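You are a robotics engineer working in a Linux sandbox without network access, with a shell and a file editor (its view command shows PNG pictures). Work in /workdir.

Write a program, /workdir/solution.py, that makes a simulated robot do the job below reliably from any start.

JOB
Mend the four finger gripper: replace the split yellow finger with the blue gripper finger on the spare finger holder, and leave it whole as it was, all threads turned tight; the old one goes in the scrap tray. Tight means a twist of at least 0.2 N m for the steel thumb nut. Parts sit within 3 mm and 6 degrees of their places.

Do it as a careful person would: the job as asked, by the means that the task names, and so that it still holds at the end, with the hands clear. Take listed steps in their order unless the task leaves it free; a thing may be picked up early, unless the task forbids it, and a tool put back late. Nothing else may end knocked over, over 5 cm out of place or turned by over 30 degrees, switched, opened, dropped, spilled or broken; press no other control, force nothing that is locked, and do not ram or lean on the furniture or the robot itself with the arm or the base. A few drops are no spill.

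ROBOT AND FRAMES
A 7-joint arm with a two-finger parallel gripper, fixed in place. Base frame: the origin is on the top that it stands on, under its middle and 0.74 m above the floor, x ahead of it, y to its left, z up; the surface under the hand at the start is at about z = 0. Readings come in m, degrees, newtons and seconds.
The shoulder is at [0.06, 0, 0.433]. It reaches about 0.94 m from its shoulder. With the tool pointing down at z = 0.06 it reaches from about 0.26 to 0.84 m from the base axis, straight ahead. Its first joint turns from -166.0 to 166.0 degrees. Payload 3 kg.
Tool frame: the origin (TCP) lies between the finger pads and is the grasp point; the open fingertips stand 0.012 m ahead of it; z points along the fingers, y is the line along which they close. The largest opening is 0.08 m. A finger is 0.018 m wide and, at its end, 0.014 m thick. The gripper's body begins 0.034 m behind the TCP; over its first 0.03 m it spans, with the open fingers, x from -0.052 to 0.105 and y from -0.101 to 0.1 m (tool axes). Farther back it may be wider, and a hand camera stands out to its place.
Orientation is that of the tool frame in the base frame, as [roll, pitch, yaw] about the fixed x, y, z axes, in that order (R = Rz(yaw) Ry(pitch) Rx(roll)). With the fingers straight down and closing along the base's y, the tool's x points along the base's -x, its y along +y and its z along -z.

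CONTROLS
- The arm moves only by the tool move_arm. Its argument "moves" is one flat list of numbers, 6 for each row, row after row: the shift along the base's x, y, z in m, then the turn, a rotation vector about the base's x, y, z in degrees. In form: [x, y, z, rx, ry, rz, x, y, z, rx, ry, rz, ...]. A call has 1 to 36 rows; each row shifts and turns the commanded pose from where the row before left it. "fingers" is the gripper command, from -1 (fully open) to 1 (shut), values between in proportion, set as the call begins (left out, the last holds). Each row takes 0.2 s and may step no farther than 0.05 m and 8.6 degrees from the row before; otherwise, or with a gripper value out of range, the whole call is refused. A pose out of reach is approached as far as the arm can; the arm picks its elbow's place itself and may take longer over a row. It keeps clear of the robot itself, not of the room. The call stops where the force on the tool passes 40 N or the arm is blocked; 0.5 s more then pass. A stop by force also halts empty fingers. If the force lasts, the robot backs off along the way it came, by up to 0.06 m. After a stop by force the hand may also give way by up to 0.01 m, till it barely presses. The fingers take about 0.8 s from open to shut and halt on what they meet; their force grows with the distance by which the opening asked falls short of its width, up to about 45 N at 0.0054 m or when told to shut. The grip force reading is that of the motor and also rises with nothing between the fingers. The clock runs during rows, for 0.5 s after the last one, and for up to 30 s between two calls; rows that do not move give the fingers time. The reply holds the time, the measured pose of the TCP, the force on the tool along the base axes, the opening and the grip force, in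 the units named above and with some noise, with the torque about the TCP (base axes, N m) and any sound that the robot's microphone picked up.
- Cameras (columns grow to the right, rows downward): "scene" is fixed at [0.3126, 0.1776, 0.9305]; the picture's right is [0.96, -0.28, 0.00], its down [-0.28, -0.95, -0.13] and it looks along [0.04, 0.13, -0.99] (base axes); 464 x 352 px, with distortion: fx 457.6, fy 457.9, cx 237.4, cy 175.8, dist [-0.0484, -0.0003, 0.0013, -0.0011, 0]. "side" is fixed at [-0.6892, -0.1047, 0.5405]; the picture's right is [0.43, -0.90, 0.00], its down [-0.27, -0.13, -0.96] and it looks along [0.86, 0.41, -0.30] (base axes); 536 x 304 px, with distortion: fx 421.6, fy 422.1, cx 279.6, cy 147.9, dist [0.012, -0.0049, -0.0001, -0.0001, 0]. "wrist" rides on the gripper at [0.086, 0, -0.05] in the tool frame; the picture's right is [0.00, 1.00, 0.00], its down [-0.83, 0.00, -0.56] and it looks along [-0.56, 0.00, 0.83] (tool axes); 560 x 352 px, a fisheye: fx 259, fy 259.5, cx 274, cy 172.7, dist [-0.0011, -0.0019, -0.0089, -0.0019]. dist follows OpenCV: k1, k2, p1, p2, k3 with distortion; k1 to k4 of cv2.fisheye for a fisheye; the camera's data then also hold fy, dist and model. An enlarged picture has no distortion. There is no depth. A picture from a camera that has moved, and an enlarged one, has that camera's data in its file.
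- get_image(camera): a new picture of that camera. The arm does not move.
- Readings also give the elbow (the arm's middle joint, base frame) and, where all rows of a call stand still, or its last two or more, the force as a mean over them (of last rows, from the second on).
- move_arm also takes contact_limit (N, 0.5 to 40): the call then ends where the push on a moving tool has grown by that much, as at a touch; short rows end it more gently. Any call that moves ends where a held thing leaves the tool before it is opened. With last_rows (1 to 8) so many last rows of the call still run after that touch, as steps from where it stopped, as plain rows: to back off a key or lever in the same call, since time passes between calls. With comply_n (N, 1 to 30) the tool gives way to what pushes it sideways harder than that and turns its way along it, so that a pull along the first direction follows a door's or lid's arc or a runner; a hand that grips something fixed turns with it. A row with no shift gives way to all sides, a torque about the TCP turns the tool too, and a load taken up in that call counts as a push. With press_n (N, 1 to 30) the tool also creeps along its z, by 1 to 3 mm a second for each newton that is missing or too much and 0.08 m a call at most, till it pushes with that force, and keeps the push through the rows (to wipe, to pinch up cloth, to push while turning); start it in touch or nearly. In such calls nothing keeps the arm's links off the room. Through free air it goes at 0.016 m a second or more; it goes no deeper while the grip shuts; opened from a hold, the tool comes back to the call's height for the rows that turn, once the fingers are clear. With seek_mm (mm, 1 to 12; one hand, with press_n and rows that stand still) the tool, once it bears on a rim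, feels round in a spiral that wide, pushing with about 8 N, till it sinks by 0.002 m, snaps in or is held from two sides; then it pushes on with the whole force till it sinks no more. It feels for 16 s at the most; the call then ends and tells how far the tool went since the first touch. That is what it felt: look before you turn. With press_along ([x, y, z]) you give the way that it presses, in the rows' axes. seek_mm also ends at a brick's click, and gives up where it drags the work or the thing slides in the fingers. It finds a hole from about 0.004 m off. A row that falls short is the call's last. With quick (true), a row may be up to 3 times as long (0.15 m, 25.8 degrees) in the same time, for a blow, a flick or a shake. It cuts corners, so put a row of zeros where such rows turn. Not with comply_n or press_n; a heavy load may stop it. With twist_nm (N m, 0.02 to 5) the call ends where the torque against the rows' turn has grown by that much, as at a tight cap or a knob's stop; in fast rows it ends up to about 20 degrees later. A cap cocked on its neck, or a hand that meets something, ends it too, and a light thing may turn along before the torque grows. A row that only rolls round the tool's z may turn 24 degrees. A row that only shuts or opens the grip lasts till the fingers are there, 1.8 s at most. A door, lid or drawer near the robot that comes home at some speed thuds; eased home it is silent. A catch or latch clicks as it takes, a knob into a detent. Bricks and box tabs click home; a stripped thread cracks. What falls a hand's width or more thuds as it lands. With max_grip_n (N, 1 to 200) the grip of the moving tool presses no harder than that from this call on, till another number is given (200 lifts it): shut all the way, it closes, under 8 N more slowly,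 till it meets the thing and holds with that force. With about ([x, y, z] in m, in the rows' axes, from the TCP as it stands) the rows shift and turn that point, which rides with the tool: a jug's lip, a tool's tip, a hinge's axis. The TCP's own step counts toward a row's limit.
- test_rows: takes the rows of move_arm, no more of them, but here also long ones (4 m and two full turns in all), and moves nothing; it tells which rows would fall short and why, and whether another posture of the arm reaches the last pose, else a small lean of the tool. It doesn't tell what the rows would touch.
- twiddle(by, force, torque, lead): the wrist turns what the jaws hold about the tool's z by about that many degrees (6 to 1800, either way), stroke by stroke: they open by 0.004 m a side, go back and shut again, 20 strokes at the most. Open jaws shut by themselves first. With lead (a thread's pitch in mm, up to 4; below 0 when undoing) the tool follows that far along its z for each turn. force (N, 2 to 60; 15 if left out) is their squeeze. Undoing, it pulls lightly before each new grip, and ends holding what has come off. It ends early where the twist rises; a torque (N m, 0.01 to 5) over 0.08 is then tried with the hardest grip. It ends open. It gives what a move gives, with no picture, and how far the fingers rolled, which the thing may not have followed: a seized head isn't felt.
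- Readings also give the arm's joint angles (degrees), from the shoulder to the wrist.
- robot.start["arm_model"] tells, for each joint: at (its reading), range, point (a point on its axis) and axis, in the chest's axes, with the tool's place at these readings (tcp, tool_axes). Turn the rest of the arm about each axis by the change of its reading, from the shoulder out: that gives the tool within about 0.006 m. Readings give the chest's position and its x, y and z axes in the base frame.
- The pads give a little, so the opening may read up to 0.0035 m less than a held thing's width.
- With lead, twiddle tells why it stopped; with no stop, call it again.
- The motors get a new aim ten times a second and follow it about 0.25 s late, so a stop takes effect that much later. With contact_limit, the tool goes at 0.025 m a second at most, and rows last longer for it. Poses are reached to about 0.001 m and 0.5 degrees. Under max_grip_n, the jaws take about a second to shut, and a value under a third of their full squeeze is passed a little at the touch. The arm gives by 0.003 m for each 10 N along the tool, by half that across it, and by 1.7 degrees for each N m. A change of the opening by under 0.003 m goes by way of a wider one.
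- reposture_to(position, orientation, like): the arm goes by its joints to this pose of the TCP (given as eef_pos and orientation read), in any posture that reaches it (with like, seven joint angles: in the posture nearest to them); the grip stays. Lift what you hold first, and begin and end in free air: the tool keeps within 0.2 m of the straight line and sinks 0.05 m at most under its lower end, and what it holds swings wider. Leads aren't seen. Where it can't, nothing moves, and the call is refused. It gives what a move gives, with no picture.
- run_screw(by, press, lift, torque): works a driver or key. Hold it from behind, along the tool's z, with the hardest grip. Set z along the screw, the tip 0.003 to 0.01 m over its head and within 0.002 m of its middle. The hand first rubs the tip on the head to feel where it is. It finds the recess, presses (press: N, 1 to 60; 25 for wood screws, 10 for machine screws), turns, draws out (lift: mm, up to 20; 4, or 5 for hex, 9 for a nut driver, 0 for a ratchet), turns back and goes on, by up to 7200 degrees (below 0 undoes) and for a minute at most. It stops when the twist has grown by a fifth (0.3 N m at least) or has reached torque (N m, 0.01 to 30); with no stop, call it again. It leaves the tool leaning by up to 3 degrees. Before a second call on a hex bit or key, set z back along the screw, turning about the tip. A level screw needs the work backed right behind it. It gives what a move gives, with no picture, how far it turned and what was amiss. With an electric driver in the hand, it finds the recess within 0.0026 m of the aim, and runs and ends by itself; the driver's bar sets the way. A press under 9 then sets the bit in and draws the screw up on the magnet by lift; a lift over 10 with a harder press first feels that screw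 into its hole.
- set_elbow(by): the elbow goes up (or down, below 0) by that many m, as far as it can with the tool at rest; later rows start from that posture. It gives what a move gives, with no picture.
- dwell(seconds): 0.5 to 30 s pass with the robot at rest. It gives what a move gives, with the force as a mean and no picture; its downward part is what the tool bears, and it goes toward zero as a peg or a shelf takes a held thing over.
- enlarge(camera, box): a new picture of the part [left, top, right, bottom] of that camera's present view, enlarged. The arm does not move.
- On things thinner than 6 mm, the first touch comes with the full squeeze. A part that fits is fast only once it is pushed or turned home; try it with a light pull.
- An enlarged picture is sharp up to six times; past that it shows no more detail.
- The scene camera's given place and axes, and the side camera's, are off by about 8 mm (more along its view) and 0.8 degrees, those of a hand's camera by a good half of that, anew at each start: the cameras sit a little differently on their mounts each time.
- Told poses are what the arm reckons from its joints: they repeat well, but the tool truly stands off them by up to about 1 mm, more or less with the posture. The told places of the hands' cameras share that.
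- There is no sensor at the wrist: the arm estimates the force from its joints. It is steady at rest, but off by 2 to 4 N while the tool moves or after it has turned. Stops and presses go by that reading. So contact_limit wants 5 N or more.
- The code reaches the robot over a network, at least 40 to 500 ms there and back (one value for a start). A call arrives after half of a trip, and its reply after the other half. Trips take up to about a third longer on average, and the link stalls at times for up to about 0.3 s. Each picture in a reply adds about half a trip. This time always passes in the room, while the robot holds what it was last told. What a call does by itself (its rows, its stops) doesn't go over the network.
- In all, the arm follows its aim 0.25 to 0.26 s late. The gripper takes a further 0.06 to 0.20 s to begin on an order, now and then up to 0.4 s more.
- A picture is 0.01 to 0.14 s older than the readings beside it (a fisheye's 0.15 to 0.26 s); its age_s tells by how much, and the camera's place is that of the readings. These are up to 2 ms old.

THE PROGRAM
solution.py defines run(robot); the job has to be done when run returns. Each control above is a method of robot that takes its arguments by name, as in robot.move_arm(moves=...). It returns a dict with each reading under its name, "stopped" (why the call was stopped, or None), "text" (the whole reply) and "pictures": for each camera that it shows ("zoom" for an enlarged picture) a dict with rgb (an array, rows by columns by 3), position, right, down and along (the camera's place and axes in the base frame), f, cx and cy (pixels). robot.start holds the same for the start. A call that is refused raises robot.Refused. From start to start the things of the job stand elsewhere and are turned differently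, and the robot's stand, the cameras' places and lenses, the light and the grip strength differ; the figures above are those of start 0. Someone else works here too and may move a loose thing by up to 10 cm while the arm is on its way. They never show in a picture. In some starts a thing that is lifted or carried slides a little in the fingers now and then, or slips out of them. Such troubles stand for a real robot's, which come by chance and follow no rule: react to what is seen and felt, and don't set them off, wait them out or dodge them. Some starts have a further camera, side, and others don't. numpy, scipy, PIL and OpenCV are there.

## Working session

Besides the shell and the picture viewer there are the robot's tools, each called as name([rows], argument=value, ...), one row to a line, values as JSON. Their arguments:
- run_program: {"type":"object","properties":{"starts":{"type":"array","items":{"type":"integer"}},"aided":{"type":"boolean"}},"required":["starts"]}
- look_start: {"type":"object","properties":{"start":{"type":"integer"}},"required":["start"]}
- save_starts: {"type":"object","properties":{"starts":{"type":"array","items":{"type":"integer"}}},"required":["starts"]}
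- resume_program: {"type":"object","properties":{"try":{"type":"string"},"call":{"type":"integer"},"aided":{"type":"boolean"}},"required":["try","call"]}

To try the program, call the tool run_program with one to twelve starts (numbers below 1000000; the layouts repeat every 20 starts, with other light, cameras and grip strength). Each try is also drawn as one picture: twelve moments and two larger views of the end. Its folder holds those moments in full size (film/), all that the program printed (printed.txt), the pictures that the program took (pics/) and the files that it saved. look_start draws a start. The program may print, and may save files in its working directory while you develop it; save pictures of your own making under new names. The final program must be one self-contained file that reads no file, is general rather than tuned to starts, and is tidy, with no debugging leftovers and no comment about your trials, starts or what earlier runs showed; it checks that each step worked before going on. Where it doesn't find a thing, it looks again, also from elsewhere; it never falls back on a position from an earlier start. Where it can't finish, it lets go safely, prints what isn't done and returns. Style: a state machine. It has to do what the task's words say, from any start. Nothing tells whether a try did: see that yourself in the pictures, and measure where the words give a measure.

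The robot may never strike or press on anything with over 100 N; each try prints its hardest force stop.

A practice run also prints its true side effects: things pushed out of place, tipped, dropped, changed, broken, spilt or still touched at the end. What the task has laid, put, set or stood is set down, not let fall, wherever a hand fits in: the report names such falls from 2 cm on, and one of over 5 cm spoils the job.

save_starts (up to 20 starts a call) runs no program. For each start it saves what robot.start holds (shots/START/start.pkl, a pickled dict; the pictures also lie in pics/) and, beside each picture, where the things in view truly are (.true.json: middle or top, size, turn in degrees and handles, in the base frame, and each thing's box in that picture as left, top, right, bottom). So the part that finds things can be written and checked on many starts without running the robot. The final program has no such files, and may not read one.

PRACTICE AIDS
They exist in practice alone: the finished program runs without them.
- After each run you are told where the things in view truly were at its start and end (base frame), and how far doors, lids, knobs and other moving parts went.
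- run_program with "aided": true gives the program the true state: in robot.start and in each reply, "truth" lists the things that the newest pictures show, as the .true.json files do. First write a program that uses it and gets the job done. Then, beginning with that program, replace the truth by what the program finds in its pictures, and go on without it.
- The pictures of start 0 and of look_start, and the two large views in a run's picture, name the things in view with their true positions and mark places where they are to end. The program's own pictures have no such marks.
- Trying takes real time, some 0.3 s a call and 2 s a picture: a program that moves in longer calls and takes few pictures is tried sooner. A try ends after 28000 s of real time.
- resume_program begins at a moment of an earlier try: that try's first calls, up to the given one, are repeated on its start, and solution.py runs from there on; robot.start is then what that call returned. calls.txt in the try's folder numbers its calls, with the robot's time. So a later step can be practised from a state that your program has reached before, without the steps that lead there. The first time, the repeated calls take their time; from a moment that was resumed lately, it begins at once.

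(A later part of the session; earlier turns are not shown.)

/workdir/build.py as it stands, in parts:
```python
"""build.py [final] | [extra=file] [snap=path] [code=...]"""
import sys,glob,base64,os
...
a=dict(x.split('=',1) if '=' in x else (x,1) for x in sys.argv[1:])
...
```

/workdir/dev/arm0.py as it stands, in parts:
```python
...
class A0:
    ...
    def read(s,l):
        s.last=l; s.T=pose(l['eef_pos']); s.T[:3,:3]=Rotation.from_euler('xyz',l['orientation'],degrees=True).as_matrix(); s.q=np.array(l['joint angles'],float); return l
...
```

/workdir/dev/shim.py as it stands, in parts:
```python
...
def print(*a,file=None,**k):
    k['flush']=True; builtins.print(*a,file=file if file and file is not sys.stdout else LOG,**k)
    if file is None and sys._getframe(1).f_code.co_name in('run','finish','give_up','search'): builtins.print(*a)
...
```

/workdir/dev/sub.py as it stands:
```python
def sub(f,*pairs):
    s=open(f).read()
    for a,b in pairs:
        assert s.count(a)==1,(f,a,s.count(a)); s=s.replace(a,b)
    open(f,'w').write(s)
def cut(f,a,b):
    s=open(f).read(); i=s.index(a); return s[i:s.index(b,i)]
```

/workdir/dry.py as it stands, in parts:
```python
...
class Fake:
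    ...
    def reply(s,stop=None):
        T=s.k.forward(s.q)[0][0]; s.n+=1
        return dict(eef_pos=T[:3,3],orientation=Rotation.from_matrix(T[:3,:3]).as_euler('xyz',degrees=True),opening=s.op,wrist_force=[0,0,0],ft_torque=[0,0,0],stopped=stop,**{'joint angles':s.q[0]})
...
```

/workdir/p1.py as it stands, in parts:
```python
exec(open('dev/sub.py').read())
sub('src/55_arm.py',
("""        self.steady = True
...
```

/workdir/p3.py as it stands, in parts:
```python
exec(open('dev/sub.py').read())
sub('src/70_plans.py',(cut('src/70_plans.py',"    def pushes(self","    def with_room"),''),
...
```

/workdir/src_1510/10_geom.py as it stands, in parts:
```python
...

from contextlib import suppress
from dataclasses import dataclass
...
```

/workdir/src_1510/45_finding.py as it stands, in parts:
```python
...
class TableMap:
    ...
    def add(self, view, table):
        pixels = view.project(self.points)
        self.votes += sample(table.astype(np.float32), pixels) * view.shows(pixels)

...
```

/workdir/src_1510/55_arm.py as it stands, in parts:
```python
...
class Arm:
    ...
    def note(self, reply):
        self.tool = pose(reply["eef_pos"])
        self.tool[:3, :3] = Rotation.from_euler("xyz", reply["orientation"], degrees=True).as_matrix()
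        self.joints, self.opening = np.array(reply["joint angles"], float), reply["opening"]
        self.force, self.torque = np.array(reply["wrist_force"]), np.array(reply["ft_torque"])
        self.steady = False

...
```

run_program(starts=[500,503,504,505,508,509,510,511,512,513,514,519])

```text
start 500: the program ran to its end; ended at 402 s after 201 calls; force stops 0; side effects: mend nut0 is still touched; picture: runs/051_start500/film.png
truly, at the start (base frame, m): blue gripper finger middle [0.262, 0.318, 0.115], turned 135.0 degrees; blue gripper finger middle [0.244, 0.136, 0.049], turned -9.0 degrees; blue gripper finger middle [0.297, 0.283, 0.115], turned -45.0 degrees; blue gripper finger middle [0.269, 0.255, 0.115], turned -45.0 degrees; retainer plate middle [0.265, 0.286, 0.076], turned -135.0 degrees; red spacer middle [0.313, 0.334, 0.085], turned -135.0 degrees; red spacer middle [0.217, 0.238, 0.085], turned -135.0 degrees; steel thumb nut middle [0.313, 0.334, 0.097], turned -135.0 degrees; steel thumb nut middle [0.217, 0.238, 0.097], turned -135.0 degrees; split yellow finger middle [0.233, 0.29, 0.115], turned 135.0 degrees; mend scrap top [0.393, 0.389, 0.004], turned 142.0 degrees; gripper leaflet middle [0.464, 0.142, 0.133], turned -138.0 degrees; scrap tray middle [0.393, 0.389, 0.015], turned 142.0 degrees; stock carton middle [0.689, 0.286, 0.035], turned -138.0 degrees; stock carton middle [0.733, 0.33, 0.025], turned -133.0 degrees; stock carton middle [0.777, 0.374, 0.03], turned -135.0 degrees
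truly, at the end (base frame, m): blue gripper finger middle [0.261, 0.318, 0.115], turned 135.0 degrees; blue gripper finger middle [0.244, 0.136, 0.049], turned -9.0 degrees; blue gripper finger middle [0.297, 0.283, 0.115], turned -45.0 degrees; blue gripper finger middle [0.269, 0.255, 0.115], turned -45.0 degrees; retainer plate middle [0.265, 0.286, 0.076], turned -135.0 degrees; red spacer middle [0.313, 0.335, 0.085], turned -135.0 degrees; red spacer middle [0.217, 0.238, 0.085], turned -135.0 degrees; steel thumb nut middle [0.505, 0.468, 0.127], turned -127.0 degrees; steel thumb nut middle [0.217, 0.238, 0.097], turned -135.0 degrees; split yellow finger middle [0.233, 0.29, 0.115], turned 135.0 degrees; mend scrap top [0.393, 0.389, 0.004], turned 142.0 degrees; scrap tray middle [0.393, 0.389, 0.015], turned 142.0 degrees; stock carton middle [0.689, 0.286, 0.035], turned -138.0 degrees; stock carton middle [0.733, 0.33, 0.025], turned -133.0 degrees; stock carton middle [0.777, 0.374, 0.03], turned -135.0 degrees; gripper leaflet middle [0.464, 0.142, 0.133], turned -138.0 degrees
Traceback (most recent call last):
  File "solution.py", line 2073, in g
    try: return f(self)
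                ~^^^^^^
  File "solution.py", line 1821, in set_down
    self.pilot.grasp = self.eyes.locate_in_hand(self.eyes.look_at_hand())
                       ~~~~~~~~~~~~~~~~~~~~~~~~^^^^^^^^^^^^^^^^^^^^^^^^^^
  File "solution.py", line 1377, in locate_in_hand
    shift, support = fit([(part.shape, grasp)], SAME, [view.relative_to(tool)], doubt, screens)
                                                       ~~~~~~~~~~~~~~~~^^^^^^
  File "solution.py", line 394, in relative_to
    view, back = copy.copy(self), inverse(origin)
                 ^^^^
NameError: name 'copy' is not defined. Did you forget to import 'copy'?
halted

start 503: the program ran to its end; ended at 440 s after 227 calls; force stops 0; side effects: mend nut0 is still touched; picture: runs/051_start503/film.png
truly, at the start (base frame, m): blue gripper finger middle [0.332, 0.247, 0.115], turned 135.0 degrees; blue gripper finger middle [0.342, 0.106, 0.049], turned 106.0 degrees; blue gripper finger middle [0.368, 0.212, 0.115], turned -45.0 degrees; blue gripper finger middle [0.339, 0.184, 0.115], turned -45.0 degrees; retainer plate middle [0.336, 0.216, 0.076], turned -135.0 degrees; red spacer middle [0.384, 0.264, 0.085], turned -135.0 degrees; red spacer middle [0.288, 0.168, 0.085], turned -135.0 degrees; steel thumb nut middle [0.384, 0.264, 0.097], turned -135.0 degrees; steel thumb nut middle [0.288, 0.168, 0.097], turned -135.0 degrees; split yellow finger middle [0.304, 0.219, 0.115], turned 135.0 degrees; mend scrap top [0.555, 0.407, 0.004], turned -135.0 degrees; gripper leaflet middle [0.527, 0.063, 0.133], turned -134.0 degrees
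truly, at the end (base frame, m): blue gripper finger middle [0.332, 0.248, 0.115], turned 135.0 degrees; blue gripper finger middle [0.342, 0.106, 0.049], turned 106.0 degrees; blue gripper finger middle [0.368, 0.212, 0.115], turned -45.0 degrees; blue gripper finger middle [0.339, 0.184, 0.115], turned -45.0 degrees; retainer plate middle [0.336, 0.216, 0.076], turned -135.0 degrees; red spacer middle [0.384, 0.264, 0.085], turned -135.0 degrees; red spacer middle [0.288, 0.168, 0.085], turned -135.0 degrees; steel thumb nut middle [0.463, 0.314, 0.126], turned -116.0 degrees; steel thumb nut middle [0.288, 0.168, 0.097], turned -135.0 degrees; split yellow finger middle [0.304, 0.219, 0.115], turned 135.0 degrees; mend scrap top [0.555, 0.407, 0.004], turned -135.0 degrees; scrap tray middle [0.555, 0.407, 0.015], turned -135.0 degrees; gripper leaflet middle [0.527, 0.063, 0.133], turned -134.0 degrees; stock carton middle [0.76, 0.216, 0.035], turned -138.0 degrees; stock carton middle [0.804, 0.26, 0.025], turned -133.0 degrees; stock carton middle [0.848, 0.303, 0.03], turned -135.0 degrees
Traceback (most recent call last):
  File "solution.py", line 2073, in g
    try: return f(self)
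                ~^^^^^^
  File "solution.py", line 1821, in set_down
    self.pilot.grasp = self.eyes.locate_in_hand(self.eyes.look_at_hand())
                       ~~~~~~~~~~~~~~~~~~~~~~~~^^^^^^^^^^^^^^^^^^^^^^^^^^
  File "solution.py", line 1377, in locate_in_hand
    shift, support = fit([(part.shape, grasp)], SAME, [view.relative_to(tool)], doubt, screens)
                                                       ~~~~~~~~~~~~~~~~^^^^^^
  File "solution.py", line 394, in relative_to
    view, back = copy.copy(self), inverse(origin)
                 ^^^^
NameError: name 'copy' is not defined. Did you forget to import 'copy'?
halted

start 504: the program ran to its end; ended at 322 s after 154 calls; force stops 0; side effects: mend nut0 is still touched; picture: runs/051_start504/film.png
truly, at the start (base frame, m): blue gripper finger middle [0.332, 0.247, 0.115], turned 135.0 degrees; blue gripper finger middle [0.335, 0.348, 0.049], turned 76.0 degrees; blue gripper finger middle [0.368, 0.212, 0.115], turned -45.0 degrees; blue gripper finger middle [0.339, 0.184, 0.115], turned -45.0 degrees; retainer plate middle [0.336, 0.216, 0.076], turned -135.0 degrees; red spacer middle [0.384, 0.264, 0.085], turned -135.0 degrees; red spacer middle [0.288, 0.168, 0.085], turned -135.0 degrees; steel thumb nut middle [0.384, 0.264, 0.097], turned -135.0 degrees; steel thumb nut middle [0.288, 0.168, 0.097], turned -135.0 degrees; split yellow finger middle [0.304, 0.219, 0.115], turned 135.0 degrees; mend scrap top [0.555, 0.407, 0.004], turned -135.0 degrees; gripper leaflet middle [0.483, 0.043, 0.133], turned -132.0 degrees; scrap tray middle [0.555, 0.407, 0.015], turned -135.0 degrees
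truly, at the end (base frame, m): blue gripper finger middle [0.332, 0.248, 0.115], turned 135.0 degrees; blue gripper finger middle [0.335, 0.348, 0.049], turned 76.0 degrees; blue gripper finger middle [0.368, 0.212, 0.115], turned -45.0 degrees; blue gripper finger middle [0.339, 0.184, 0.115], turned -45.0 degrees; retainer plate middle [0.336, 0.216, 0.076], turned -135.0 degrees; red spacer middle [0.383, 0.264, 0.086], turned -134.0 degrees; red spacer middle [0.288, 0.168, 0.085], turned -135.0 degrees; steel thumb nut middle [0.463, 0.315, 0.126], turned -111.0 degrees; steel thumb nut middle [0.288, 0.168, 0.097], turned -135.0 degrees; split yellow finger middle [0.304, 0.219, 0.115], turned 135.0 degrees; mend scrap top [0.555, 0.407, 0.004], turned -135.0 degrees; scrap tray middle [0.555, 0.407, 0.015], turned -135.0 degrees; gripper leaflet middle [0.483, 0.043, 0.133], turned -132.0 degrees; stock carton middle [0.76, 0.216, 0.035], turned -138.0 degrees; stock carton middle [0.804, 0.26, 0.025], turned -133.0 degrees; stock carton middle [0.848, 0.303, 0.03], turned -135.0 degrees
Traceback (most recent call last):
  File "solution.py", line 2073, in g
    try: return f(self)
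                ~^^^^^^
  File "solution.py", line 1821, in set_down
    self.pilot.grasp = self.eyes.locate_in_hand(self.eyes.look_at_hand())
                       ~~~~~~~~~~~~~~~~~~~~~~~~^^^^^^^^^^^^^^^^^^^^^^^^^^
  File "solution.py", line 1377, in locate_in_hand
    shift, support = fit([(part.shape, grasp)], SAME, [view.relative_to(tool)], doubt, screens)
                                                       ~~~~~~~~~~~~~~~~^^^^^^
  File "solution.py", line 394, in relative_to
    view, back = copy.copy(self), inverse(origin)
                 ^^^^
NameError: name 'copy' is not defined. Did you forget to import 'copy'?
halted

start 505: the program ran to its end; ended at 374 s after 156 calls; force stops 0; side effects: mend nut0 is still touched; picture: runs/051_start505/film.png
truly, at the start (base frame, m): blue gripper finger middle [0.297, 0.354, 0.115], turned 135.0 degrees; blue gripper finger middle [0.197, 0.221, 0.049], turned -48.0 degrees; blue gripper finger middle [0.332, 0.318, 0.115], turned -45.0 degrees; blue gripper finger middle [0.304, 0.29, 0.115], turned -45.0 degrees; retainer plate middle [0.301, 0.322, 0.076], turned -135.0 degrees; red spacer middle [0.349, 0.37, 0.085], turned -135.0 degrees; red spacer middle [0.252, 0.274, 0.085], turned -135.0 degrees; steel thumb nut middle [0.349, 0.37, 0.097], turned -135.0 degrees; steel thumb nut middle [0.252, 0.274, 0.097], turned -135.0 degrees; split yellow finger middle [0.269, 0.325, 0.115], turned 135.0 degrees; mend scrap top [0.52, 0.513, 0.004], turned -135.0 degrees; gripper leaflet middle [0.441, 0.147, 0.133], turned -142.0 degrees
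truly, at the end (base frame, m): blue gripper finger middle [0.297, 0.354, 0.115], turned 135.0 degrees; blue gripper finger middle [0.197, 0.221, 0.049], turned -48.0 degrees; blue gripper finger middle [0.332, 0.318, 0.115], turned -45.0 degrees; blue gripper finger middle [0.304, 0.29, 0.115], turned -45.0 degrees; retainer plate middle [0.3, 0.322, 0.076], turned -135.0 degrees; red spacer middle [0.348, 0.37, 0.086], turned -134.0 degrees; red spacer middle [0.252, 0.274, 0.085], turned -135.0 degrees; steel thumb nut middle [0.427, 0.42, 0.127], turned -112.0 degrees; steel thumb nut middle [0.252, 0.274, 0.097], turned -135.0 degrees; split yellow finger middle [0.268, 0.325, 0.115], turned 135.0 degrees; mend scrap top [0.52, 0.513, 0.004], turned -135.0 degrees; scrap tray middle [0.52, 0.513, 0.015], turned -135.0 degrees; gripper leaflet middle [0.441, 0.147, 0.133], turned -142.0 degrees; stock carton middle [0.725, 0.322, 0.035], turned -138.0 degrees; stock carton middle [0.769, 0.366, 0.025], turned -133.0 degrees; stock carton middle [0.812, 0.409, 0.03], turned -135.0 degrees
Traceback (most recent call last):
  File "solution.py", line 2073, in g
    try: return f(self)
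                ~^^^^^^
  File "solution.py", line 1821, in set_down
    self.pilot.grasp = self.eyes.locate_in_hand(self.eyes.look_at_hand())
                       ~~~~~~~~~~~~~~~~~~~~~~~~^^^^^^^^^^^^^^^^^^^^^^^^^^
  File "solution.py", line 1377, in locate_in_hand
    shift, support = fit([(part.shape, grasp)], SAME, [view.relative_to(tool)], doubt, screens)
                                                       ~~~~~~~~~~~~~~~~^^^^^^
  File "solution.py", line 394, in relative_to
    view, back = copy.copy(self), inverse(origin)
                 ^^^^
NameError: name 'copy' is not defined. Did you forget to import 'copy'?
halted

start 508: the program ran to its end; ended at 343 s after 154 calls; force stops 0; side effects: mend nut0 is still touched; picture: runs/051_start508/film.png
truly, at the start (base frame, m): blue gripper finger middle [0.368, 0.354, 0.115], turned 135.0 degrees; blue gripper finger middle [0.523, 0.401, 0.049], turned 12.0 degrees; blue gripper finger middle [0.403, 0.318, 0.115], turned -45.0 degrees; blue gripper finger middle [0.375, 0.29, 0.115], turned -45.0 degrees; retainer plate middle [0.371, 0.322, 0.076], turned -135.0 degrees; red spacer middle [0.419, 0.37, 0.085], turned -135.0 degrees; red spacer middle [0.323, 0.274, 0.085], turned -135.0 degrees; steel thumb nut middle [0.419, 0.37, 0.097], turned -135.0 degrees; steel thumb nut middle [0.323, 0.274, 0.097], turned -135.0 degrees; split yellow finger middle [0.339, 0.325, 0.115], turned 135.0 degrees; mend scrap top [0.59, 0.513, 0.004], turned -135.0 degrees; gripper leaflet middle [0.52, 0.141, 0.133], turned -134.0 degrees
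truly, at the end (base frame, m): blue gripper finger middle [0.367, 0.354, 0.115], turned 135.0 degrees; blue gripper finger middle [0.523, 0.401, 0.049], turned 12.0 degrees; blue gripper finger middle [0.403, 0.318, 0.115], turned -45.0 degrees; blue gripper finger middle [0.375, 0.29, 0.115], turned -45.0 degrees; retainer plate middle [0.371, 0.322, 0.076], turned -135.0 degrees; red spacer middle [0.419, 0.37, 0.086], turned -134.0 degrees; red spacer middle [0.323, 0.274, 0.085], turned -135.0 degrees; steel thumb nut middle [0.456, 0.463, 0.126], turned -89.0 degrees; steel thumb nut middle [0.323, 0.274, 0.097], turned -135.0 degrees; split yellow finger middle [0.339, 0.325, 0.115], turned 135.0 degrees; mend scrap top [0.59, 0.513, 0.004], turned -135.0 degrees; scrap tray middle [0.59, 0.513, 0.015], turned -135.0 degrees; gripper leaflet middle [0.52, 0.141, 0.133], turned -134.0 degrees; stock carton middle [0.795, 0.322, 0.035], turned -138.0 degrees; stock carton middle [0.839, 0.366, 0.025], turned -133.0 degrees; spare finger holder middle [0.131, 0.223, 0.007], turned -135.0 degrees
Traceback (most recent call last):
  File "solution.py", line 2073, in g
    try: return f(self)
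                ~^^^^^^
  File "solution.py", line 1821, in set_down
    self.pilot.grasp = self.eyes.locate_in_hand(self.eyes.look_at_hand())
                       ~~~~~~~~~~~~~~~~~~~~~~~~^^^^^^^^^^^^^^^^^^^^^^^^^^
  File "solution.py", line 1377, in locate_in_hand
    shift, support = fit([(part.shape, grasp)], SAME, [view.relative_to(tool)], doubt, screens)
                                                       ~~~~~~~~~~~~~~~~^^^^^^
  File "solution.py", line 394, in relative_to
    view, back = copy.copy(self), inverse(origin)
                 ^^^^
NameError: name 'copy' is not defined. Did you forget to import 'copy'?
halted

start 509: the program ran to its end; ended at 375 s after 157 calls; force stops 0; side effects: mend nut0 is still touched; picture: runs/051_start509/film.png
truly, at the start (base frame, m): blue gripper finger middle [0.332, 0.389, 0.115], turned 135.0 degrees; blue gripper finger middle [0.17, 0.305, 0.049], turned 74.0 degrees; blue gripper finger middle [0.368, 0.354, 0.115], turned -45.0 degrees; blue gripper finger middle [0.339, 0.325, 0.115], turned -45.0 degrees; retainer plate middle [0.336, 0.357, 0.076], turned -135.0 degrees; red spacer middle [0.384, 0.405, 0.085], turned -135.0 degrees; red spacer middle [0.288, 0.309, 0.085], turned -135.0 degrees; steel thumb nut middle [0.384, 0.405, 0.097], turned -135.0 degrees; steel thumb nut middle [0.288, 0.309, 0.097], turned -135.0 degrees; split yellow finger middle [0.304, 0.361, 0.115], turned 135.0 degrees; mend scrap top [0.455, 0.47, 0.004], turned -7.0 degrees; gripper leaflet middle [0.51, 0.186, 0.133], turned -135.0 degrees; stock carton middle [0.76, 0.357, 0.035], turned -138.0 degrees; scrap tray middle [0.455, 0.47, 0.015], turned -7.0 degrees; stock carton middle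 [0.336, -0.067, 0.03], turned -134.0 degrees; stock carton middle [0.804, 0.401, 0.025], turned -133.0 degrees
truly, at the end (base frame, m): blue gripper finger middle [0.332, 0.389, 0.115], turned 135.0 degrees; blue gripper finger middle [0.17, 0.305, 0.049], turned 74.0 degrees; blue gripper finger middle [0.368, 0.354, 0.115], turned -45.0 degrees; blue gripper finger middle [0.339, 0.325, 0.115], turned -45.0 degrees; retainer plate middle [0.336, 0.357, 0.076], turned -135.0 degrees; red spacer middle [0.384, 0.406, 0.085], turned -135.0 degrees; red spacer middle [0.288, 0.309, 0.085], turned -135.0 degrees; steel thumb nut middle [0.408, 0.597, 0.126], turned -110.0 degrees; steel thumb nut middle [0.288, 0.309, 0.097], turned -135.0 degrees; split yellow finger middle [0.304, 0.361, 0.115], turned 135.0 degrees; mend scrap top [0.455, 0.47, 0.004], turned -7.0 degrees; scrap tray middle [0.455, 0.47, 0.015], turned -7.0 degrees; gripper leaflet middle [0.51, 0.186, 0.133], turned -135.0 degrees; stock carton middle [0.76, 0.357, 0.035], turned -138.0 degrees
Traceback (most recent call last):
  File "solution.py", line 2073, in g
    try: return f(self)
                ~^^^^^^
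  File "solution.py", line 1821, in set_down
    self.pilot.grasp = self.eyes.locate_in_hand(self.eyes.look_at_hand())
                       ~~~~~~~~~~~~~~~~~~~~~~~~^^^^^^^^^^^^^^^^^^^^^^^^^^
  File "solution.py", line 1377, in locate_in_hand
    shift, support = fit([(part.shape, grasp)], SAME, [view.relative_to(tool)], doubt, screens)
                                                       ~~~~~~~~~~~~~~~~^^^^^^
  File "solution.py", line 394, in relative_to
    view, back = copy.copy(self), inverse(origin)
                 ^^^^
NameError: name 'copy' is not defined. Did you forget to import 'copy'?
halted

start 510: the program ran to its end; ended at 691 s after 320 calls; force stops 0; side effects: mend nut1 is still touched; picture: runs/051_start510/film.png
truly, at the start (base frame, m): blue gripper finger middle [0.332, 0.318, 0.115], turned 135.0 degrees; blue gripper finger middle [0.077, 0.275, 0.049], turned -93.0 degrees; blue gripper finger middle [0.368, 0.283, 0.115], turned -45.0 degrees; blue gripper finger middle [0.339, 0.255, 0.115], turned -45.0 degrees; retainer plate middle [0.336, 0.286, 0.076], turned -135.0 degrees; red spacer middle [0.384, 0.334, 0.085], turned -135.0 degrees; red spacer middle [0.288, 0.238, 0.085], turned -135.0 degrees; steel thumb nut middle [0.384, 0.334, 0.097], turned -135.0 degrees; steel thumb nut middle [0.288, 0.238, 0.097], turned -135.0 degrees; split yellow finger middle [0.304, 0.29, 0.115], turned 135.0 degrees; mend scrap top [0.477, 0.361, 0.004], turned 147.0 degrees; spare finger holder middle [0.095, 0.187, 0.007], turned -135.0 degrees
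truly, at the end (base frame, m): blue gripper finger middle [0.332, 0.318, 0.115], turned 135.0 degrees; blue gripper finger middle [0.077, 0.275, 0.049], turned -93.0 degrees; blue gripper finger middle [0.368, 0.283, 0.115], turned -45.0 degrees; blue gripper finger middle [0.339, 0.255, 0.115], turned -45.0 degrees; retainer plate middle [0.336, 0.286, 0.076], turned -135.0 degrees; red spacer middle [0.384, 0.335, 0.085], turned -134.0 degrees; red spacer middle [0.288, 0.238, 0.085], turned -135.0 degrees; steel thumb nut middle [0.415, 0.554, 0.008], turned -38.0 degrees; steel thumb nut middle [0.434, 0.499, 0.125], turned -45.0 degrees; split yellow finger middle [0.304, 0.29, 0.115], turned 135.0 degrees; mend scrap top [0.477, 0.361, 0.004], turned 147.0 degrees; scrap tray middle [0.477, 0.361, 0.015], turned 147.0 degrees; gripper leaflet middle [0.522, 0.127, 0.133], turned -135.0 degrees; stock carton middle [0.76, 0.286, 0.035], turned -138.0 degrees; stock carton middle [0.804, 0.33, 0.025], turned -133.0 degrees; stock carton middle [0.848, 0.374, 0.03], turned -135.0 degrees
carry: the part slipped out of the jaws
Traceback (most recent call last):
  File "solution.py", line 2073, in g
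    try: return f(self)
                ~^^^^^^
  File "solution.py", line 1821, in set_down
    self.pilot.grasp = self.eyes.locate_in_hand(self.eyes.look_at_hand())
                       ~~~~~~~~~~~~~~~~~~~~~~~~^^^^^^^^^^^^^^^^^^^^^^^^^^
  File "solution.py", line 1377, in locate_in_hand
    shift, support = fit([(part.shape, grasp)], SAME, [view.relative_to(tool)], doubt, screens)
                                                       ~~~~~~~~~~~~~~~~^^^^^^
  File "solution.py", line 394, in relative_to
    view, back = copy.copy(self), inverse(origin)
                 ^^^^
NameError: name 'copy' is not defined. Did you forget to import 'copy'?
halted

start 511: the program ran to its end; ended at 376 s after 157 calls; force stops 0; side effects: mend nut0 is still touched; picture: runs/051_start511/film.png
truly, at the start (base frame, m): blue gripper finger middle [0.332, 0.247, 0.115], turned 135.0 degrees; blue gripper finger middle [0.2, 0.291, 0.049], turned -169.0 degrees; blue gripper finger middle [0.368, 0.212, 0.115], turned -45.0 degrees; blue gripper finger middle [0.339, 0.184, 0.115], turned -45.0 degrees; retainer plate middle [0.336, 0.216, 0.076], turned -135.0 degrees; red spacer middle [0.384, 0.264, 0.085], turned -135.0 degrees; red spacer middle [0.288, 0.168, 0.085], turned -135.0 degrees; steel thumb nut middle [0.384, 0.264, 0.097], turned -135.0 degrees; steel thumb nut middle [0.288, 0.168, 0.097], turned -135.0 degrees; split yellow finger middle [0.304, 0.219, 0.115], turned 135.0 degrees; mend scrap top [0.555, 0.407, 0.004], turned -135.0 degrees
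truly, at the end (base frame, m): blue gripper finger middle [0.332, 0.248, 0.115], turned 135.0 degrees; blue gripper finger middle [0.2, 0.291, 0.049], turned -169.0 degrees; blue gripper finger middle [0.368, 0.212, 0.115], turned -45.0 degrees; blue gripper finger middle [0.339, 0.184, 0.115], turned -45.0 degrees; retainer plate middle [0.336, 0.216, 0.076], turned -135.0 degrees; red spacer middle [0.384, 0.264, 0.085], turned -135.0 degrees; red spacer middle [0.288, 0.168, 0.085], turned -135.0 degrees; steel thumb nut middle [0.464, 0.315, 0.125], turned -114.0 degrees; steel thumb nut middle [0.288, 0.168, 0.097], turned -135.0 degrees; split yellow finger middle [0.304, 0.219, 0.115], turned 135.0 degrees; mend scrap top [0.555, 0.407, 0.004], turned -135.0 degrees; scrap tray middle [0.555, 0.407, 0.015], turned -135.0 degrees; gripper leaflet middle [0.491, 0.031, 0.133], turned -136.0 degrees; stock carton middle [0.76, 0.216, 0.035], turned -138.0 degrees; stock carton middle [0.804, 0.26, 0.025], turned -133.0 degrees; stock carton middle [0.848, 0.303, 0.03], turned -135.0 degrees
Traceback (most recent call last):
  File "solution.py", line 2073, in g
    try: return f(self)
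                ~^^^^^^
  File "solution.py", line 1821, in set_down
    self.pilot.grasp = self.eyes.locate_in_hand(self.eyes.look_at_hand())
                       ~~~~~~~~~~~~~~~~~~~~~~~~^^^^^^^^^^^^^^^^^^^^^^^^^^
  File "solution.py", line 1377, in locate_in_hand
    shift, support = fit([(part.shape, grasp)], SAME, [view.relative_to(tool)], doubt, screens)
                                                       ~~~~~~~~~~~~~~~~^^^^^^
  File "solution.py", line 394, in relative_to
    view, back = copy.copy(self), inverse(origin)
                 ^^^^
NameError: name 'copy' is not defined. Did you forget to import 'copy'?
halted

start 512: the program ran to its end; ended at 417 s after 172 calls; force stops 0; side effects: mend nut0 is still touched; picture: runs/051_start512/film.png
truly, at the start (base frame, m): blue gripper finger middle [0.332, 0.247, 0.115], turned 135.0 degrees; blue gripper finger middle [0.29, 0.069, 0.049], turned -118.0 degrees; blue gripper finger middle [0.368, 0.212, 0.115], turned -45.0 degrees; blue gripper finger middle [0.339, 0.184, 0.115], turned -45.0 degrees; retainer plate middle [0.336, 0.216, 0.076], turned -135.0 degrees; red spacer middle [0.384, 0.264, 0.085], turned -135.0 degrees; red spacer middle [0.288, 0.168, 0.085], turned -135.0 degrees; steel thumb nut middle [0.384, 0.264, 0.097], turned -135.0 degrees; steel thumb nut middle [0.288, 0.168, 0.097], turned -135.0 degrees; split yellow finger middle [0.304, 0.219, 0.115], turned 135.0 degrees; mend scrap top [0.555, 0.407, 0.004], turned -135.0 degrees
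truly, at the end (base frame, m): blue gripper finger middle [0.332, 0.248, 0.115], turned 135.0 degrees; blue gripper finger middle [0.29, 0.069, 0.049], turned -118.0 degrees; blue gripper finger middle [0.368, 0.212, 0.115], turned -45.0 degrees; blue gripper finger middle [0.339, 0.184, 0.115], turned -45.0 degrees; retainer plate middle [0.336, 0.216, 0.076], turned -135.0 degrees; red spacer middle [0.384, 0.264, 0.085], turned -135.0 degrees; red spacer middle [0.288, 0.168, 0.085], turned -135.0 degrees; steel thumb nut middle [0.463, 0.314, 0.125], turned -112.0 degrees; steel thumb nut middle [0.288, 0.168, 0.097], turned -135.0 degrees; split yellow finger middle [0.304, 0.219, 0.115], turned 135.0 degrees; mend scrap top [0.555, 0.407, 0.004], turned -135.0 degrees; scrap tray middle [0.555, 0.407, 0.015], turned -135.0 degrees; gripper leaflet middle [0.506, 0.067, 0.133], turned -140.0 degrees; stock carton middle [0.76, 0.216, 0.035], turned -138.0 degrees; stock carton middle [0.804, 0.26, 0.025], turned -133.0 degrees; stock carton middle [0.848, 0.303, 0.03], turned -135.0 degrees
Traceback (most recent call last):
  File "solution.py", line 2073, in g
    try: return f(self)
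                ~^^^^^^
  File "solution.py", line 1821, in set_down
    self.pilot.grasp = self.eyes.locate_in_hand(self.eyes.look_at_hand())
                       ~~~~~~~~~~~~~~~~~~~~~~~~^^^^^^^^^^^^^^^^^^^^^^^^^^
  File "solution.py", line 1377, in locate_in_hand
    shift, support = fit([(part.shape, grasp)], SAME, [view.relative_to(tool)], doubt, screens)
                                                       ~~~~~~~~~~~~~~~~^^^^^^
  File "solution.py", line 394, in relative_to
    view, back = copy.copy(self), inverse(origin)
                 ^^^^
NameError: name 'copy' is not defined. Did you forget to import 'copy'?
halted

start 513: the program ran to its end; ended at 364 s after 177 calls; force stops 0; side effects: mend nut0 is still touched; picture: runs/051_start513/film.png
truly, at the start (base frame, m): blue gripper finger middle [0.332, 0.318, 0.115], turned 135.0 degrees; blue gripper finger middle [0.18, 0.209, 0.049], turned 23.0 degrees; blue gripper finger middle [0.368, 0.283, 0.115], turned -45.0 degrees; blue gripper finger middle [0.339, 0.255, 0.115], turned -45.0 degrees; retainer plate middle [0.336, 0.286, 0.076], turned -135.0 degrees; red spacer middle [0.384, 0.334, 0.085], turned -135.0 degrees; red spacer middle [0.288, 0.238, 0.085], turned -135.0 degrees; steel thumb nut middle [0.384, 0.334, 0.097], turned -135.0 degrees; steel thumb nut middle [0.288, 0.238, 0.097], turned -135.0 degrees; split yellow finger middle [0.304, 0.29, 0.115], turned 135.0 degrees; mend scrap top [0.555, 0.477, 0.004], turned -135.0 degrees; gripper leaflet middle [0.447, 0.152, 0.133], turned -138.0 degrees; scrap tray middle [0.555, 0.477, 0.015], turned -135.0 degrees; spare finger holder middle [0.095, 0.187, 0.007], turned -135.0 degrees
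truly, at the end (base frame, m): blue gripper finger middle [0.332, 0.318, 0.115], turned 135.0 degrees; blue gripper finger middle [0.18, 0.209, 0.049], turned 23.0 degrees; blue gripper finger middle [0.368, 0.283, 0.115], turned -45.0 degrees; blue gripper finger middle [0.339, 0.255, 0.115], turned -45.0 degrees; retainer plate middle [0.336, 0.286, 0.076], turned -135.0 degrees; red spacer middle [0.384, 0.335, 0.085], turned -135.0 degrees; red spacer middle [0.288, 0.238, 0.085], turned -135.0 degrees; steel thumb nut middle [0.436, 0.412, 0.127], turned -88.0 degrees; steel thumb nut middle [0.288, 0.238, 0.097], turned -135.0 degrees; split yellow finger middle [0.304, 0.29, 0.115], turned 135.0 degrees; mend scrap top [0.555, 0.477, 0.004], turned -135.0 degrees; scrap tray middle [0.555, 0.477, 0.015], turned -135.0 degrees; gripper leaflet middle [0.447, 0.152, 0.133], turned -138.0 degrees; stock carton middle [0.76, 0.286, 0.035], turned -138.0 degrees; stock carton middle [0.804, 0.33, 0.025], turned -133.0 degrees; stock carton middle [0.848, 0.374, 0.03], turned -135.0 degrees
Traceback (most recent call last):
  File "solution.py", line 2073, in g
    try: return f(self)
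                ~^^^^^^
  File "solution.py", line 1821, in set_down
    self.pilot.grasp = self.eyes.locate_in_hand(self.eyes.look_at_hand())
                       ~~~~~~~~~~~~~~~~~~~~~~~~^^^^^^^^^^^^^^^^^^^^^^^^^^
  File "solution.py", line 1377, in locate_in_hand
    shift, support = fit([(part.shape, grasp)], SAME, [view.relative_to(tool)], doubt, screens)
                                                       ~~~~~~~~~~~~~~~~^^^^^^
  File "solution.py", line 394, in relative_to
    view, back = copy.copy(self), inverse(origin)
                 ^^^^
NameError: name 'copy' is not defined. Did you forget to import 'copy'?
halted

start 514: the program ran to its end; ended at 379 s after 155 calls; force stops 0; side effects: mend nut0 is still touched; picture: runs/051_start514/film.png
truly, at the start (base frame, m): blue gripper finger middle [0.332, 0.247, 0.115], turned 135.0 degrees; blue gripper finger middle [0.274, 0.358, 0.049], turned -47.0 degrees; blue gripper finger middle [0.368, 0.212, 0.115], turned -45.0 degrees; blue gripper finger middle [0.339, 0.184, 0.115], turned -45.0 degrees; retainer plate middle [0.336, 0.216, 0.076], turned -135.0 degrees; red spacer middle [0.384, 0.264, 0.085], turned -135.0 degrees; red spacer middle [0.288, 0.168, 0.085], turned -135.0 degrees; steel thumb nut middle [0.384, 0.264, 0.097], turned -135.0 degrees; steel thumb nut middle [0.288, 0.168, 0.097], turned -135.0 degrees; split yellow finger middle [0.304, 0.219, 0.115], turned 135.0 degrees; mend scrap top [0.555, 0.407, 0.004], turned -135.0 degrees; gripper leaflet middle [0.464, 0.038, 0.133], turned -136.0 degrees
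truly, at the end (base frame, m): blue gripper finger middle [0.332, 0.248, 0.115], turned 135.0 degrees; blue gripper finger middle [0.274, 0.358, 0.049], turned -47.0 degrees; blue gripper finger middle [0.368, 0.212, 0.115], turned -45.0 degrees; blue gripper finger middle [0.339, 0.184, 0.115], turned -45.0 degrees; retainer plate middle [0.336, 0.216, 0.076], turned -135.0 degrees; red spacer middle [0.384, 0.264, 0.085], turned -134.0 degrees; red spacer middle [0.288, 0.168, 0.085], turned -135.0 degrees; steel thumb nut middle [0.463, 0.315, 0.126], turned -115.0 degrees; steel thumb nut middle [0.288, 0.168, 0.097], turned -135.0 degrees; split yellow finger middle [0.304, 0.219, 0.115], turned 135.0 degrees; mend scrap top [0.555, 0.407, 0.004], turned -135.0 degrees; scrap tray middle [0.555, 0.407, 0.015], turned -135.0 degrees; gripper leaflet middle [0.464, 0.038, 0.133], turned -136.0 degrees; stock carton middle [0.76, 0.216, 0.035], turned -138.0 degrees; stock carton middle [0.804, 0.26, 0.025], turned -133.0 degrees; stock carton middle [0.848, 0.303, 0.03], turned -135.0 degrees
Traceback (most recent call last):
  File "solution.py", line 2073, in g
    try: return f(self)
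                ~^^^^^^
  File "solution.py", line 1821, in set_down
    self.pilot.grasp = self.eyes.locate_in_hand(self.eyes.look_at_hand())
                       ~~~~~~~~~~~~~~~~~~~~~~~~^^^^^^^^^^^^^^^^^^^^^^^^^^
  File "solution.py", line 1377, in locate_in_hand
    shift, support = fit([(part.shape, grasp)], SAME, [view.relative_to(tool)], doubt, screens)
                                                       ~~~~~~~~~~~~~~~~^^^^^^
  File "solution.py", line 394, in relative_to
    view, back = copy.copy(self), inverse(origin)
                 ^^^^
NameError: name 'copy' is not defined. Did you forget to import 'copy'?
halted

start 519: the program ran to its end; ended at 389 s after 167 calls; force stops 0; side effects: mend nut0 is still touched; picture: runs/051_start519/film.png
truly, at the start (base frame, m): blue gripper finger middle [0.368, 0.354, 0.115], turned 135.0 degrees; blue gripper finger middle [0.306, 0.153, 0.049], turned -153.0 degrees; blue gripper finger middle [0.403, 0.318, 0.115], turned -45.0 degrees; blue gripper finger middle [0.375, 0.29, 0.115], turned -45.0 degrees; retainer plate middle [0.371, 0.322, 0.076], turned -135.0 degrees; red spacer middle [0.419, 0.37, 0.085], turned -135.0 degrees; red spacer middle [0.323, 0.274, 0.085], turned -135.0 degrees; steel thumb nut middle [0.419, 0.37, 0.097], turned -135.0 degrees; steel thumb nut middle [0.323, 0.274, 0.097], turned -135.0 degrees; split yellow finger middle [0.339, 0.325, 0.115], turned 135.0 degrees; mend scrap top [0.489, 0.436, 0.004], turned -39.0 degrees; gripper leaflet middle [0.526, 0.158, 0.133], turned -130.0 degrees; scrap tray middle [0.489, 0.436, 0.015], turned -39.0 degrees; spare finger holder middle [0.131, 0.223, 0.007], turned -135.0 degrees
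truly, at the end (base frame, m): blue gripper finger middle [0.368, 0.354, 0.115], turned 135.0 degrees; blue gripper finger middle [0.306, 0.153, 0.049], turned -153.0 degrees; blue gripper finger middle [0.403, 0.318, 0.115], turned -45.0 degrees; blue gripper finger middle [0.375, 0.29, 0.115], turned -45.0 degrees; retainer plate middle [0.371, 0.322, 0.076], turned -135.0 degrees; red spacer middle [0.419, 0.37, 0.085], turned -135.0 degrees; red spacer middle [0.323, 0.274, 0.085], turned -135.0 degrees; steel thumb nut middle [0.399, 0.548, 0.127], turned -116.0 degrees; steel thumb nut middle [0.323, 0.274, 0.097], turned -135.0 degrees; split yellow finger middle [0.339, 0.325, 0.115], turned 135.0 degrees; mend scrap top [0.489, 0.436, 0.004], turned -39.0 degrees; scrap tray middle [0.489, 0.436, 0.015], turned -39.0 degrees; gripper leaflet middle [0.526, 0.158, 0.133], turned -130.0 degrees; spare finger holder middle [0.131, 0.223, 0.007], turned -135.0 degrees
Traceback (most recent call last):
  File "solution.py", line 2073, in g
    try: return f(self)
                ~^^^^^^
  File "solution.py", line 1821, in set_down
    self.pilot.grasp = self.eyes.locate_in_hand(self.eyes.look_at_hand())
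                       ~~~~~~~~~~~~~~~~~~~~~~~~^^^^^^^^^^^^^^^^^^^^^^^^^^
  File "solution.py", line 1377, in locate_in_hand
    shift, support = fit([(part.shape, grasp)], SAME, [view.relative_to(tool)], doubt, screens)
                                                       ~~~~~~~~~~~~~~~~^^^^^^
  File "solution.py", line 394, in relative_to
    view, back = copy.copy(self), inverse(origin)
                 ^^^^
NameError: name 'copy' is not defined. Did you forget to import 'copy'?
halted
```

```bash
cd /workdir; sed -i 's/^from contextlib import suppress/import copy\nfrom contextlib import suppress/' src/10_geom.py
cat > dev/lint.py <<'E'
import ast,builtins,re,symtable
def lint(s):
    top=symtable.symtable(s,'s','exec'); defined={x.get_name() for x in top.get_symbols() if x.is_assigned() or x.is_imported() or x.is_namespace()}
    used=set(); bad=[]
    def walk(t):
        for x in t.get_symbols():
            if x.is_referenced() and (t is top or x.is_global()): used.add(x.get_name())
            if t is not top and t.get_type()=='function' and x.is_assigned() and x.is_local() and not x.is_referenced() and x.get_name()!='_' and not any(x.get_name() in c.get_identifiers() for c in t.get_children()): print('unused local',t.get_name(),x.get_name())
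        for c in t.get_children(): walk(c)
    walk(top)
    bad=[n for n in used-defined if not hasattr(builtins,n)]
    print('unused names',sorted(defined-used-{'run'}))
    tree=ast.parse(s); attrs={n.attr for n in ast.walk(tree) if isinstance(n,ast.Attribute) and isinstance(n.ctx,ast.Load)}
    own={n.attr for n in ast.walk(tree) if isinstance(n,ast.Attribute) and isinstance(n.ctx,ast.Store)}
    for c in ast.walk(tree):
        if isinstance(c,ast.ClassDef):
            for f in c.body:
                if isinstance(f,ast.FunctionDef): own.add(f.name)
                if isinstance(f,ast.AnnAssign): own.add(f.target.id)
                if isinstance(f,ast.Assign): own|={n.id for t in f.targets for n in ast.walk(t) if isinstance(n,ast.Name)}
    print('unused members',sorted(a for a in own-attrs if not a.startswith('__')))
    ours=('self','arm','pilot','eyes','planner','part','kind','shape','model','map','nut','view','other','tray','held','due','scrap')
    for n in ast.walk(tree):
        if isinstance(n,ast.Attribute) and (getattr(n.value,'id',None) in ours or getattr(n.value,'attr',None) in ours[1:]) and n.attr not in own: bad.append('.'+n.attr)
    print('longest line',max(map(len,s.split('\n'))))
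    assert not bad,bad
E
python3 - <<'E'
s=open('build.py').read()
s=s.replace("a=dict(","exec(open('dev/lint.py').read()); lint(s)\na=dict(",1); open('build.py','w').write(s)
E
python3 build.py; for d in runs/051*; do echo "$d: $(grep -v '^\[\|^   \|^Traceback\|^  File\|^NameE\|^halted\|^-0\|^S0' $d/log.txt | tr '\n' ';') | $(grep '^\[' $d/log.txt | awk '{printf "%s%s ",$4,$1}' | sed 's/\[/@/g')"; done
```

```text
unused local make_finger section
unused local make_finger corner
unused local blobs middles
unused local find_gripper stem
unused local tumble centre
unused local tumble spread
unused local routes spin
unused local routes z
unused local ways doubt
unused local map_bench ring
unused local resting height
unused local best_of stance
unused local seat_offset guides
unused local on_seat turn
unused local on_table total
unused names []
unused members ['force', 'torque']
longest line 148
runs/051_start500:  | survey@0 search@27 search@33 reach@70 loosen@93 lift@194 carry@197 set_down@200 
runs/051_start503:  | survey@0 search@41 search@68 reach@93 loosen@118 lift@219 carry@222 set_down@225 
runs/051_start504:  | survey@0 search@27 search@33 reach@39 loosen@46 lift@147 carry@150 set_down@153 
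runs/051_start505:  | survey@0 search@27 search@34 reach@41 loosen@48 lift@149 carry@152 set_down@155 
runs/051_start508:  | survey@0 search@27 search@33 reach@39 loosen@46 lift@147 carry@150 set_down@153 
runs/051_start509:  | survey@0 search@27 search@34 reach@41 loosen@49 lift@150 carry@153 set_down@156 
runs/051_start510: carry: the part slipped out of the jaws; | survey@0 search@27 search@33 reach@61 loosen@68 lift@169 carry@172 recover@173 search@175 inspect@184 reach@190 loosen@210 lift@311 carry@314 set_down@318 
runs/051_start511:  | survey@0 search@28 search@35 reach@42 loosen@49 lift@150 carry@153 set_down@156 
runs/051_start512:  | survey@0 search@27 search@34 reach@41 loosen@48 lift@165 carry@168 set_down@171 
runs/051_start513:  | survey@0 search@27 search@34 reach@52 loosen@69 lift@170 carry@173 set_down@176 
runs/051_start514:  | survey@0 search@27 search@34 reach@40 loosen@47 lift@148 carry@151 set_down@154 
runs/051_start519:  | survey@0 search@27 search@33 reach@52 loosen@59 lift@160 carry@163 set_down@166 Traceback (most recent call last):
  File "/workdir/build.py", line 4, in <module>
    exec(open('dev/lint.py').read()); lint(s)
                                      ~~~~^^^
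  File "<string>", line 26, in lint
AssertionError: ['view', 'inner', 'beyond', 'self', 'cells', 'outlines']
```

```bash
cd /workdir; python3 - <<'E'
exec(open('dev/sub.py').read())
sub('dev/lint.py',("top=symtable.symtable(s,","top=symtable.symtable(s.replace('def top(','def top_('),"),
(cut('dev/lint.py',"            if t is not top and t.get_type()","        for c in t.get_children(): walk"),""),
("    ours=(","""    for f in ast.walk(tree):
        if isinstance(f,ast.FunctionDef):
            N=[n for n in ast.walk(f) if isinstance(n,ast.Name)]; loads={n.id for n in N if isinstance(n.ctx,ast.Load)}
            for x in ({n.id for n in N}|{a.arg for a in f.args.args})-loads-{'_','self'}: print('unused local',f.name,x)
    ours=("""))
sub('src/55_arm.py',("""        self.force, self.torque = np.array(reply["wrist_force"]), np.array(reply["ft_torque"])\n""",""))
E
grep -n "\.force\|\.torque" src/*.py dev/shim.py; python3 build.py; for s in 500 503 510 513 519; do echo == $s; grep "^\[\|recognise\|swing\|refused" runs/051_start$s/log.txt | sed '/loosen/q' | cut -c1-130; done
```

```text
unused names []
unused members []
longest line 148
== 500
[0 t0 cpu0] survey  
[27 t54 cpu6] search  
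   recognise scrap tray [30, 33] [395.3 387.8  15. ] 1.77 [392.2 389.2  -0.1] yaw 142.1 tilt 0.2
[33 t69 cpu7] search  
   swing [ 18. -10.  26. 149.  -8.  27. -72.] True
   swing [ 133.   28. -110.  136. -157.  -25.   56.] True
   swing [ 117.   11.  -97.  157. -155.  -26.   55.] True
   swing [ 132.   28. -110.  136. -158.  -26.   56.] True
   swing [ 124.  -11.  -93.  136. -154.  -23. -107.] True
   swing [ 131.   11.  -94.  156. -154.  -27. -109.] True
   recognise spare blue finger [51, 70] [241.7 138.4  49. ] 1.60 [244.2 135.9  -0.2] yaw -13.7 tilt 0.4
[70 t126 cpu19] reach far thumb nut 
   swing [ 123.  -12.  -91.  135. -157.  -23. -103.] True
   swing [ 60.  -7.  -7. 139.   2.  63.   4.] True
   swing [ 52.   9.   0. 143.   3.  42.   5.] True
[93 t167 cpu28] loosen far thumb nut 
== 503
[0 t0 cpu0] survey  
   swing [ 12.  -0.  29. 133. -11.  81.   6.] True
   refused [ 70. -72. -74. 163. -57.  47.  42.] [ 77. -84. -88. 167. -65.  43.  48.]
   swing [ 77. -84. -88. 167. -65.  43.  48.] False
   swing [ 70. -72. -74. 163. -57.  47.  42.] True
   swing [ 86. -61. -70. 166. -50.  47.  46.] True
   swing [ 98. -38. -76. 167. -62.  43.  47.] True
[41 t71 cpu6] search  
   swing [ 157.  -30. -112.  122.  -78.   41. -163.] True
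   swing [ 52.  14.  -7. 114.  -3.  55.  53.] True
   swing [ 45.  24.  -1. 117.   1.  39.  55.] True
   recognise scrap tray [44, 68] [552.8 402.2  15. ] 1.87 [555.3 405.5   0.2] yaw 45.3 tilt 0.8
[68 t120 cpu13] search  
   swing [  8. -27.   1. 159.  22.  65.  19.] True
   swing [  71.  -87.  -92.  163.  -67.   47. -174.] True
   swing [  94.  -47.  -83.  163.  -68.   51. -172.] True
   recognise spare blue finger [71, 93] [341.1 105.9  49. ] 1.80 [341.9 105.6   1.1] yaw 105.4 tilt 0.3
[93 t159 cpu17] reach far thumb nut 
   swing [  70.  -84.  -91.  163.  -64.   44. -176.] True
   swing [ 47.  -7.  -8. 139.  -2.  63.  -5.] True
   swing [ 40.   9.  -1. 143.  -2.  41.  -4.] True
[118 t202 cpu27] loosen far thumb nut 
== 510
[0 t0 cpu0] survey  
[27 t52 cpu6] search  
   recognise scrap tray [30, 33] [484.8 359.8  15. ] 1.83 [478.7 360.2   0.3] yaw 147.2 tilt 1.0
[33 t68 cpu8] search  
   swing [114. -21. -24. 154.  -5.  78. -10.] True
   swing [134. -43. -73. 162. -70.  23. -90.] True
   refused [136. -40. -75. 165. -66.  31. -92.] [142. -44. -82. 168. -70.  47. -89.]
   swing [142. -44. -82. 168. -70.  47. -89.] False
   swing [136. -45. -66. 160. -67.  42. -91.] True
   swing [ 95. -29. -10. 161.  -3.  70. -13.] True
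   swing [ 92. -11.  -3. 165. -11.  45. -12.] True
   recognise spare blue finger [37, 61] [ 80.6 274.8  49. ] 1.70 [ 77.1 275.6   0.3] yaw -94.0 tilt 1.5
[61 t117 cpu18] reach far thumb nut 
[68 t135 cpu20] loosen far thumb nut 
== 513
[0 t0 cpu0] survey  
[27 t53 cpu6] search  
   recognise scrap tray [30, 34] [554.2 471.7  15. ] 1.89 [557.2 476.9   0.2] yaw 44.7 tilt 0.2
[34 t79 cpu7] search  
   swing [ 79.  45. -45.  81.  43.  72.  97.] True
   swing [138. -37. -47. 154. -46. 113.  22.] True
   swing [119. -37. -67. 167. -42.  61.  23.] True
   recognise spare blue finger [49, 52] [181.  208.8  49. ] 1.82 [179.8 209.8   0.2] yaw 21.5 tilt 0.9
[52 t108 cpu17] reach far thumb nut 
   swing [115. -45. -54. 153. -29.  92.  20.] True
   swing [ 54.  -1.  -8. 130.   1.  66.  -0.] True
   swing [ 47.  15.  -1. 134.   1.  45.   0.] True
[69 t136 cpu23] loosen far thumb nut 
== 519
[0 t0 cpu0] survey  
[27 t57 cpu6] search  
   recognise scrap tray [30, 33] [491.7 436.6  15. ] 1.91 [489.3 436.4   0.3] yaw 141.2 tilt 0.8
[33 t76 cpu8] search  
   swing [  30.   28.   21.   94.  -23.   68. -156.] True
   swing [ 112.  -30.  -55.  152.  -58.   88. -145.] True
   swing [  93.  -30.  -75.  165.  -53.   36. -144.] True
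   recognise spare blue finger [49, 52] [307.2 156.7  49. ] 1.71 [305.8 153.3   0.2] yaw -154.5 tilt 0.7
[52 t116 cpu17] reach far thumb nut 
[59 t138 cpu23] loosen far thumb nut 
```

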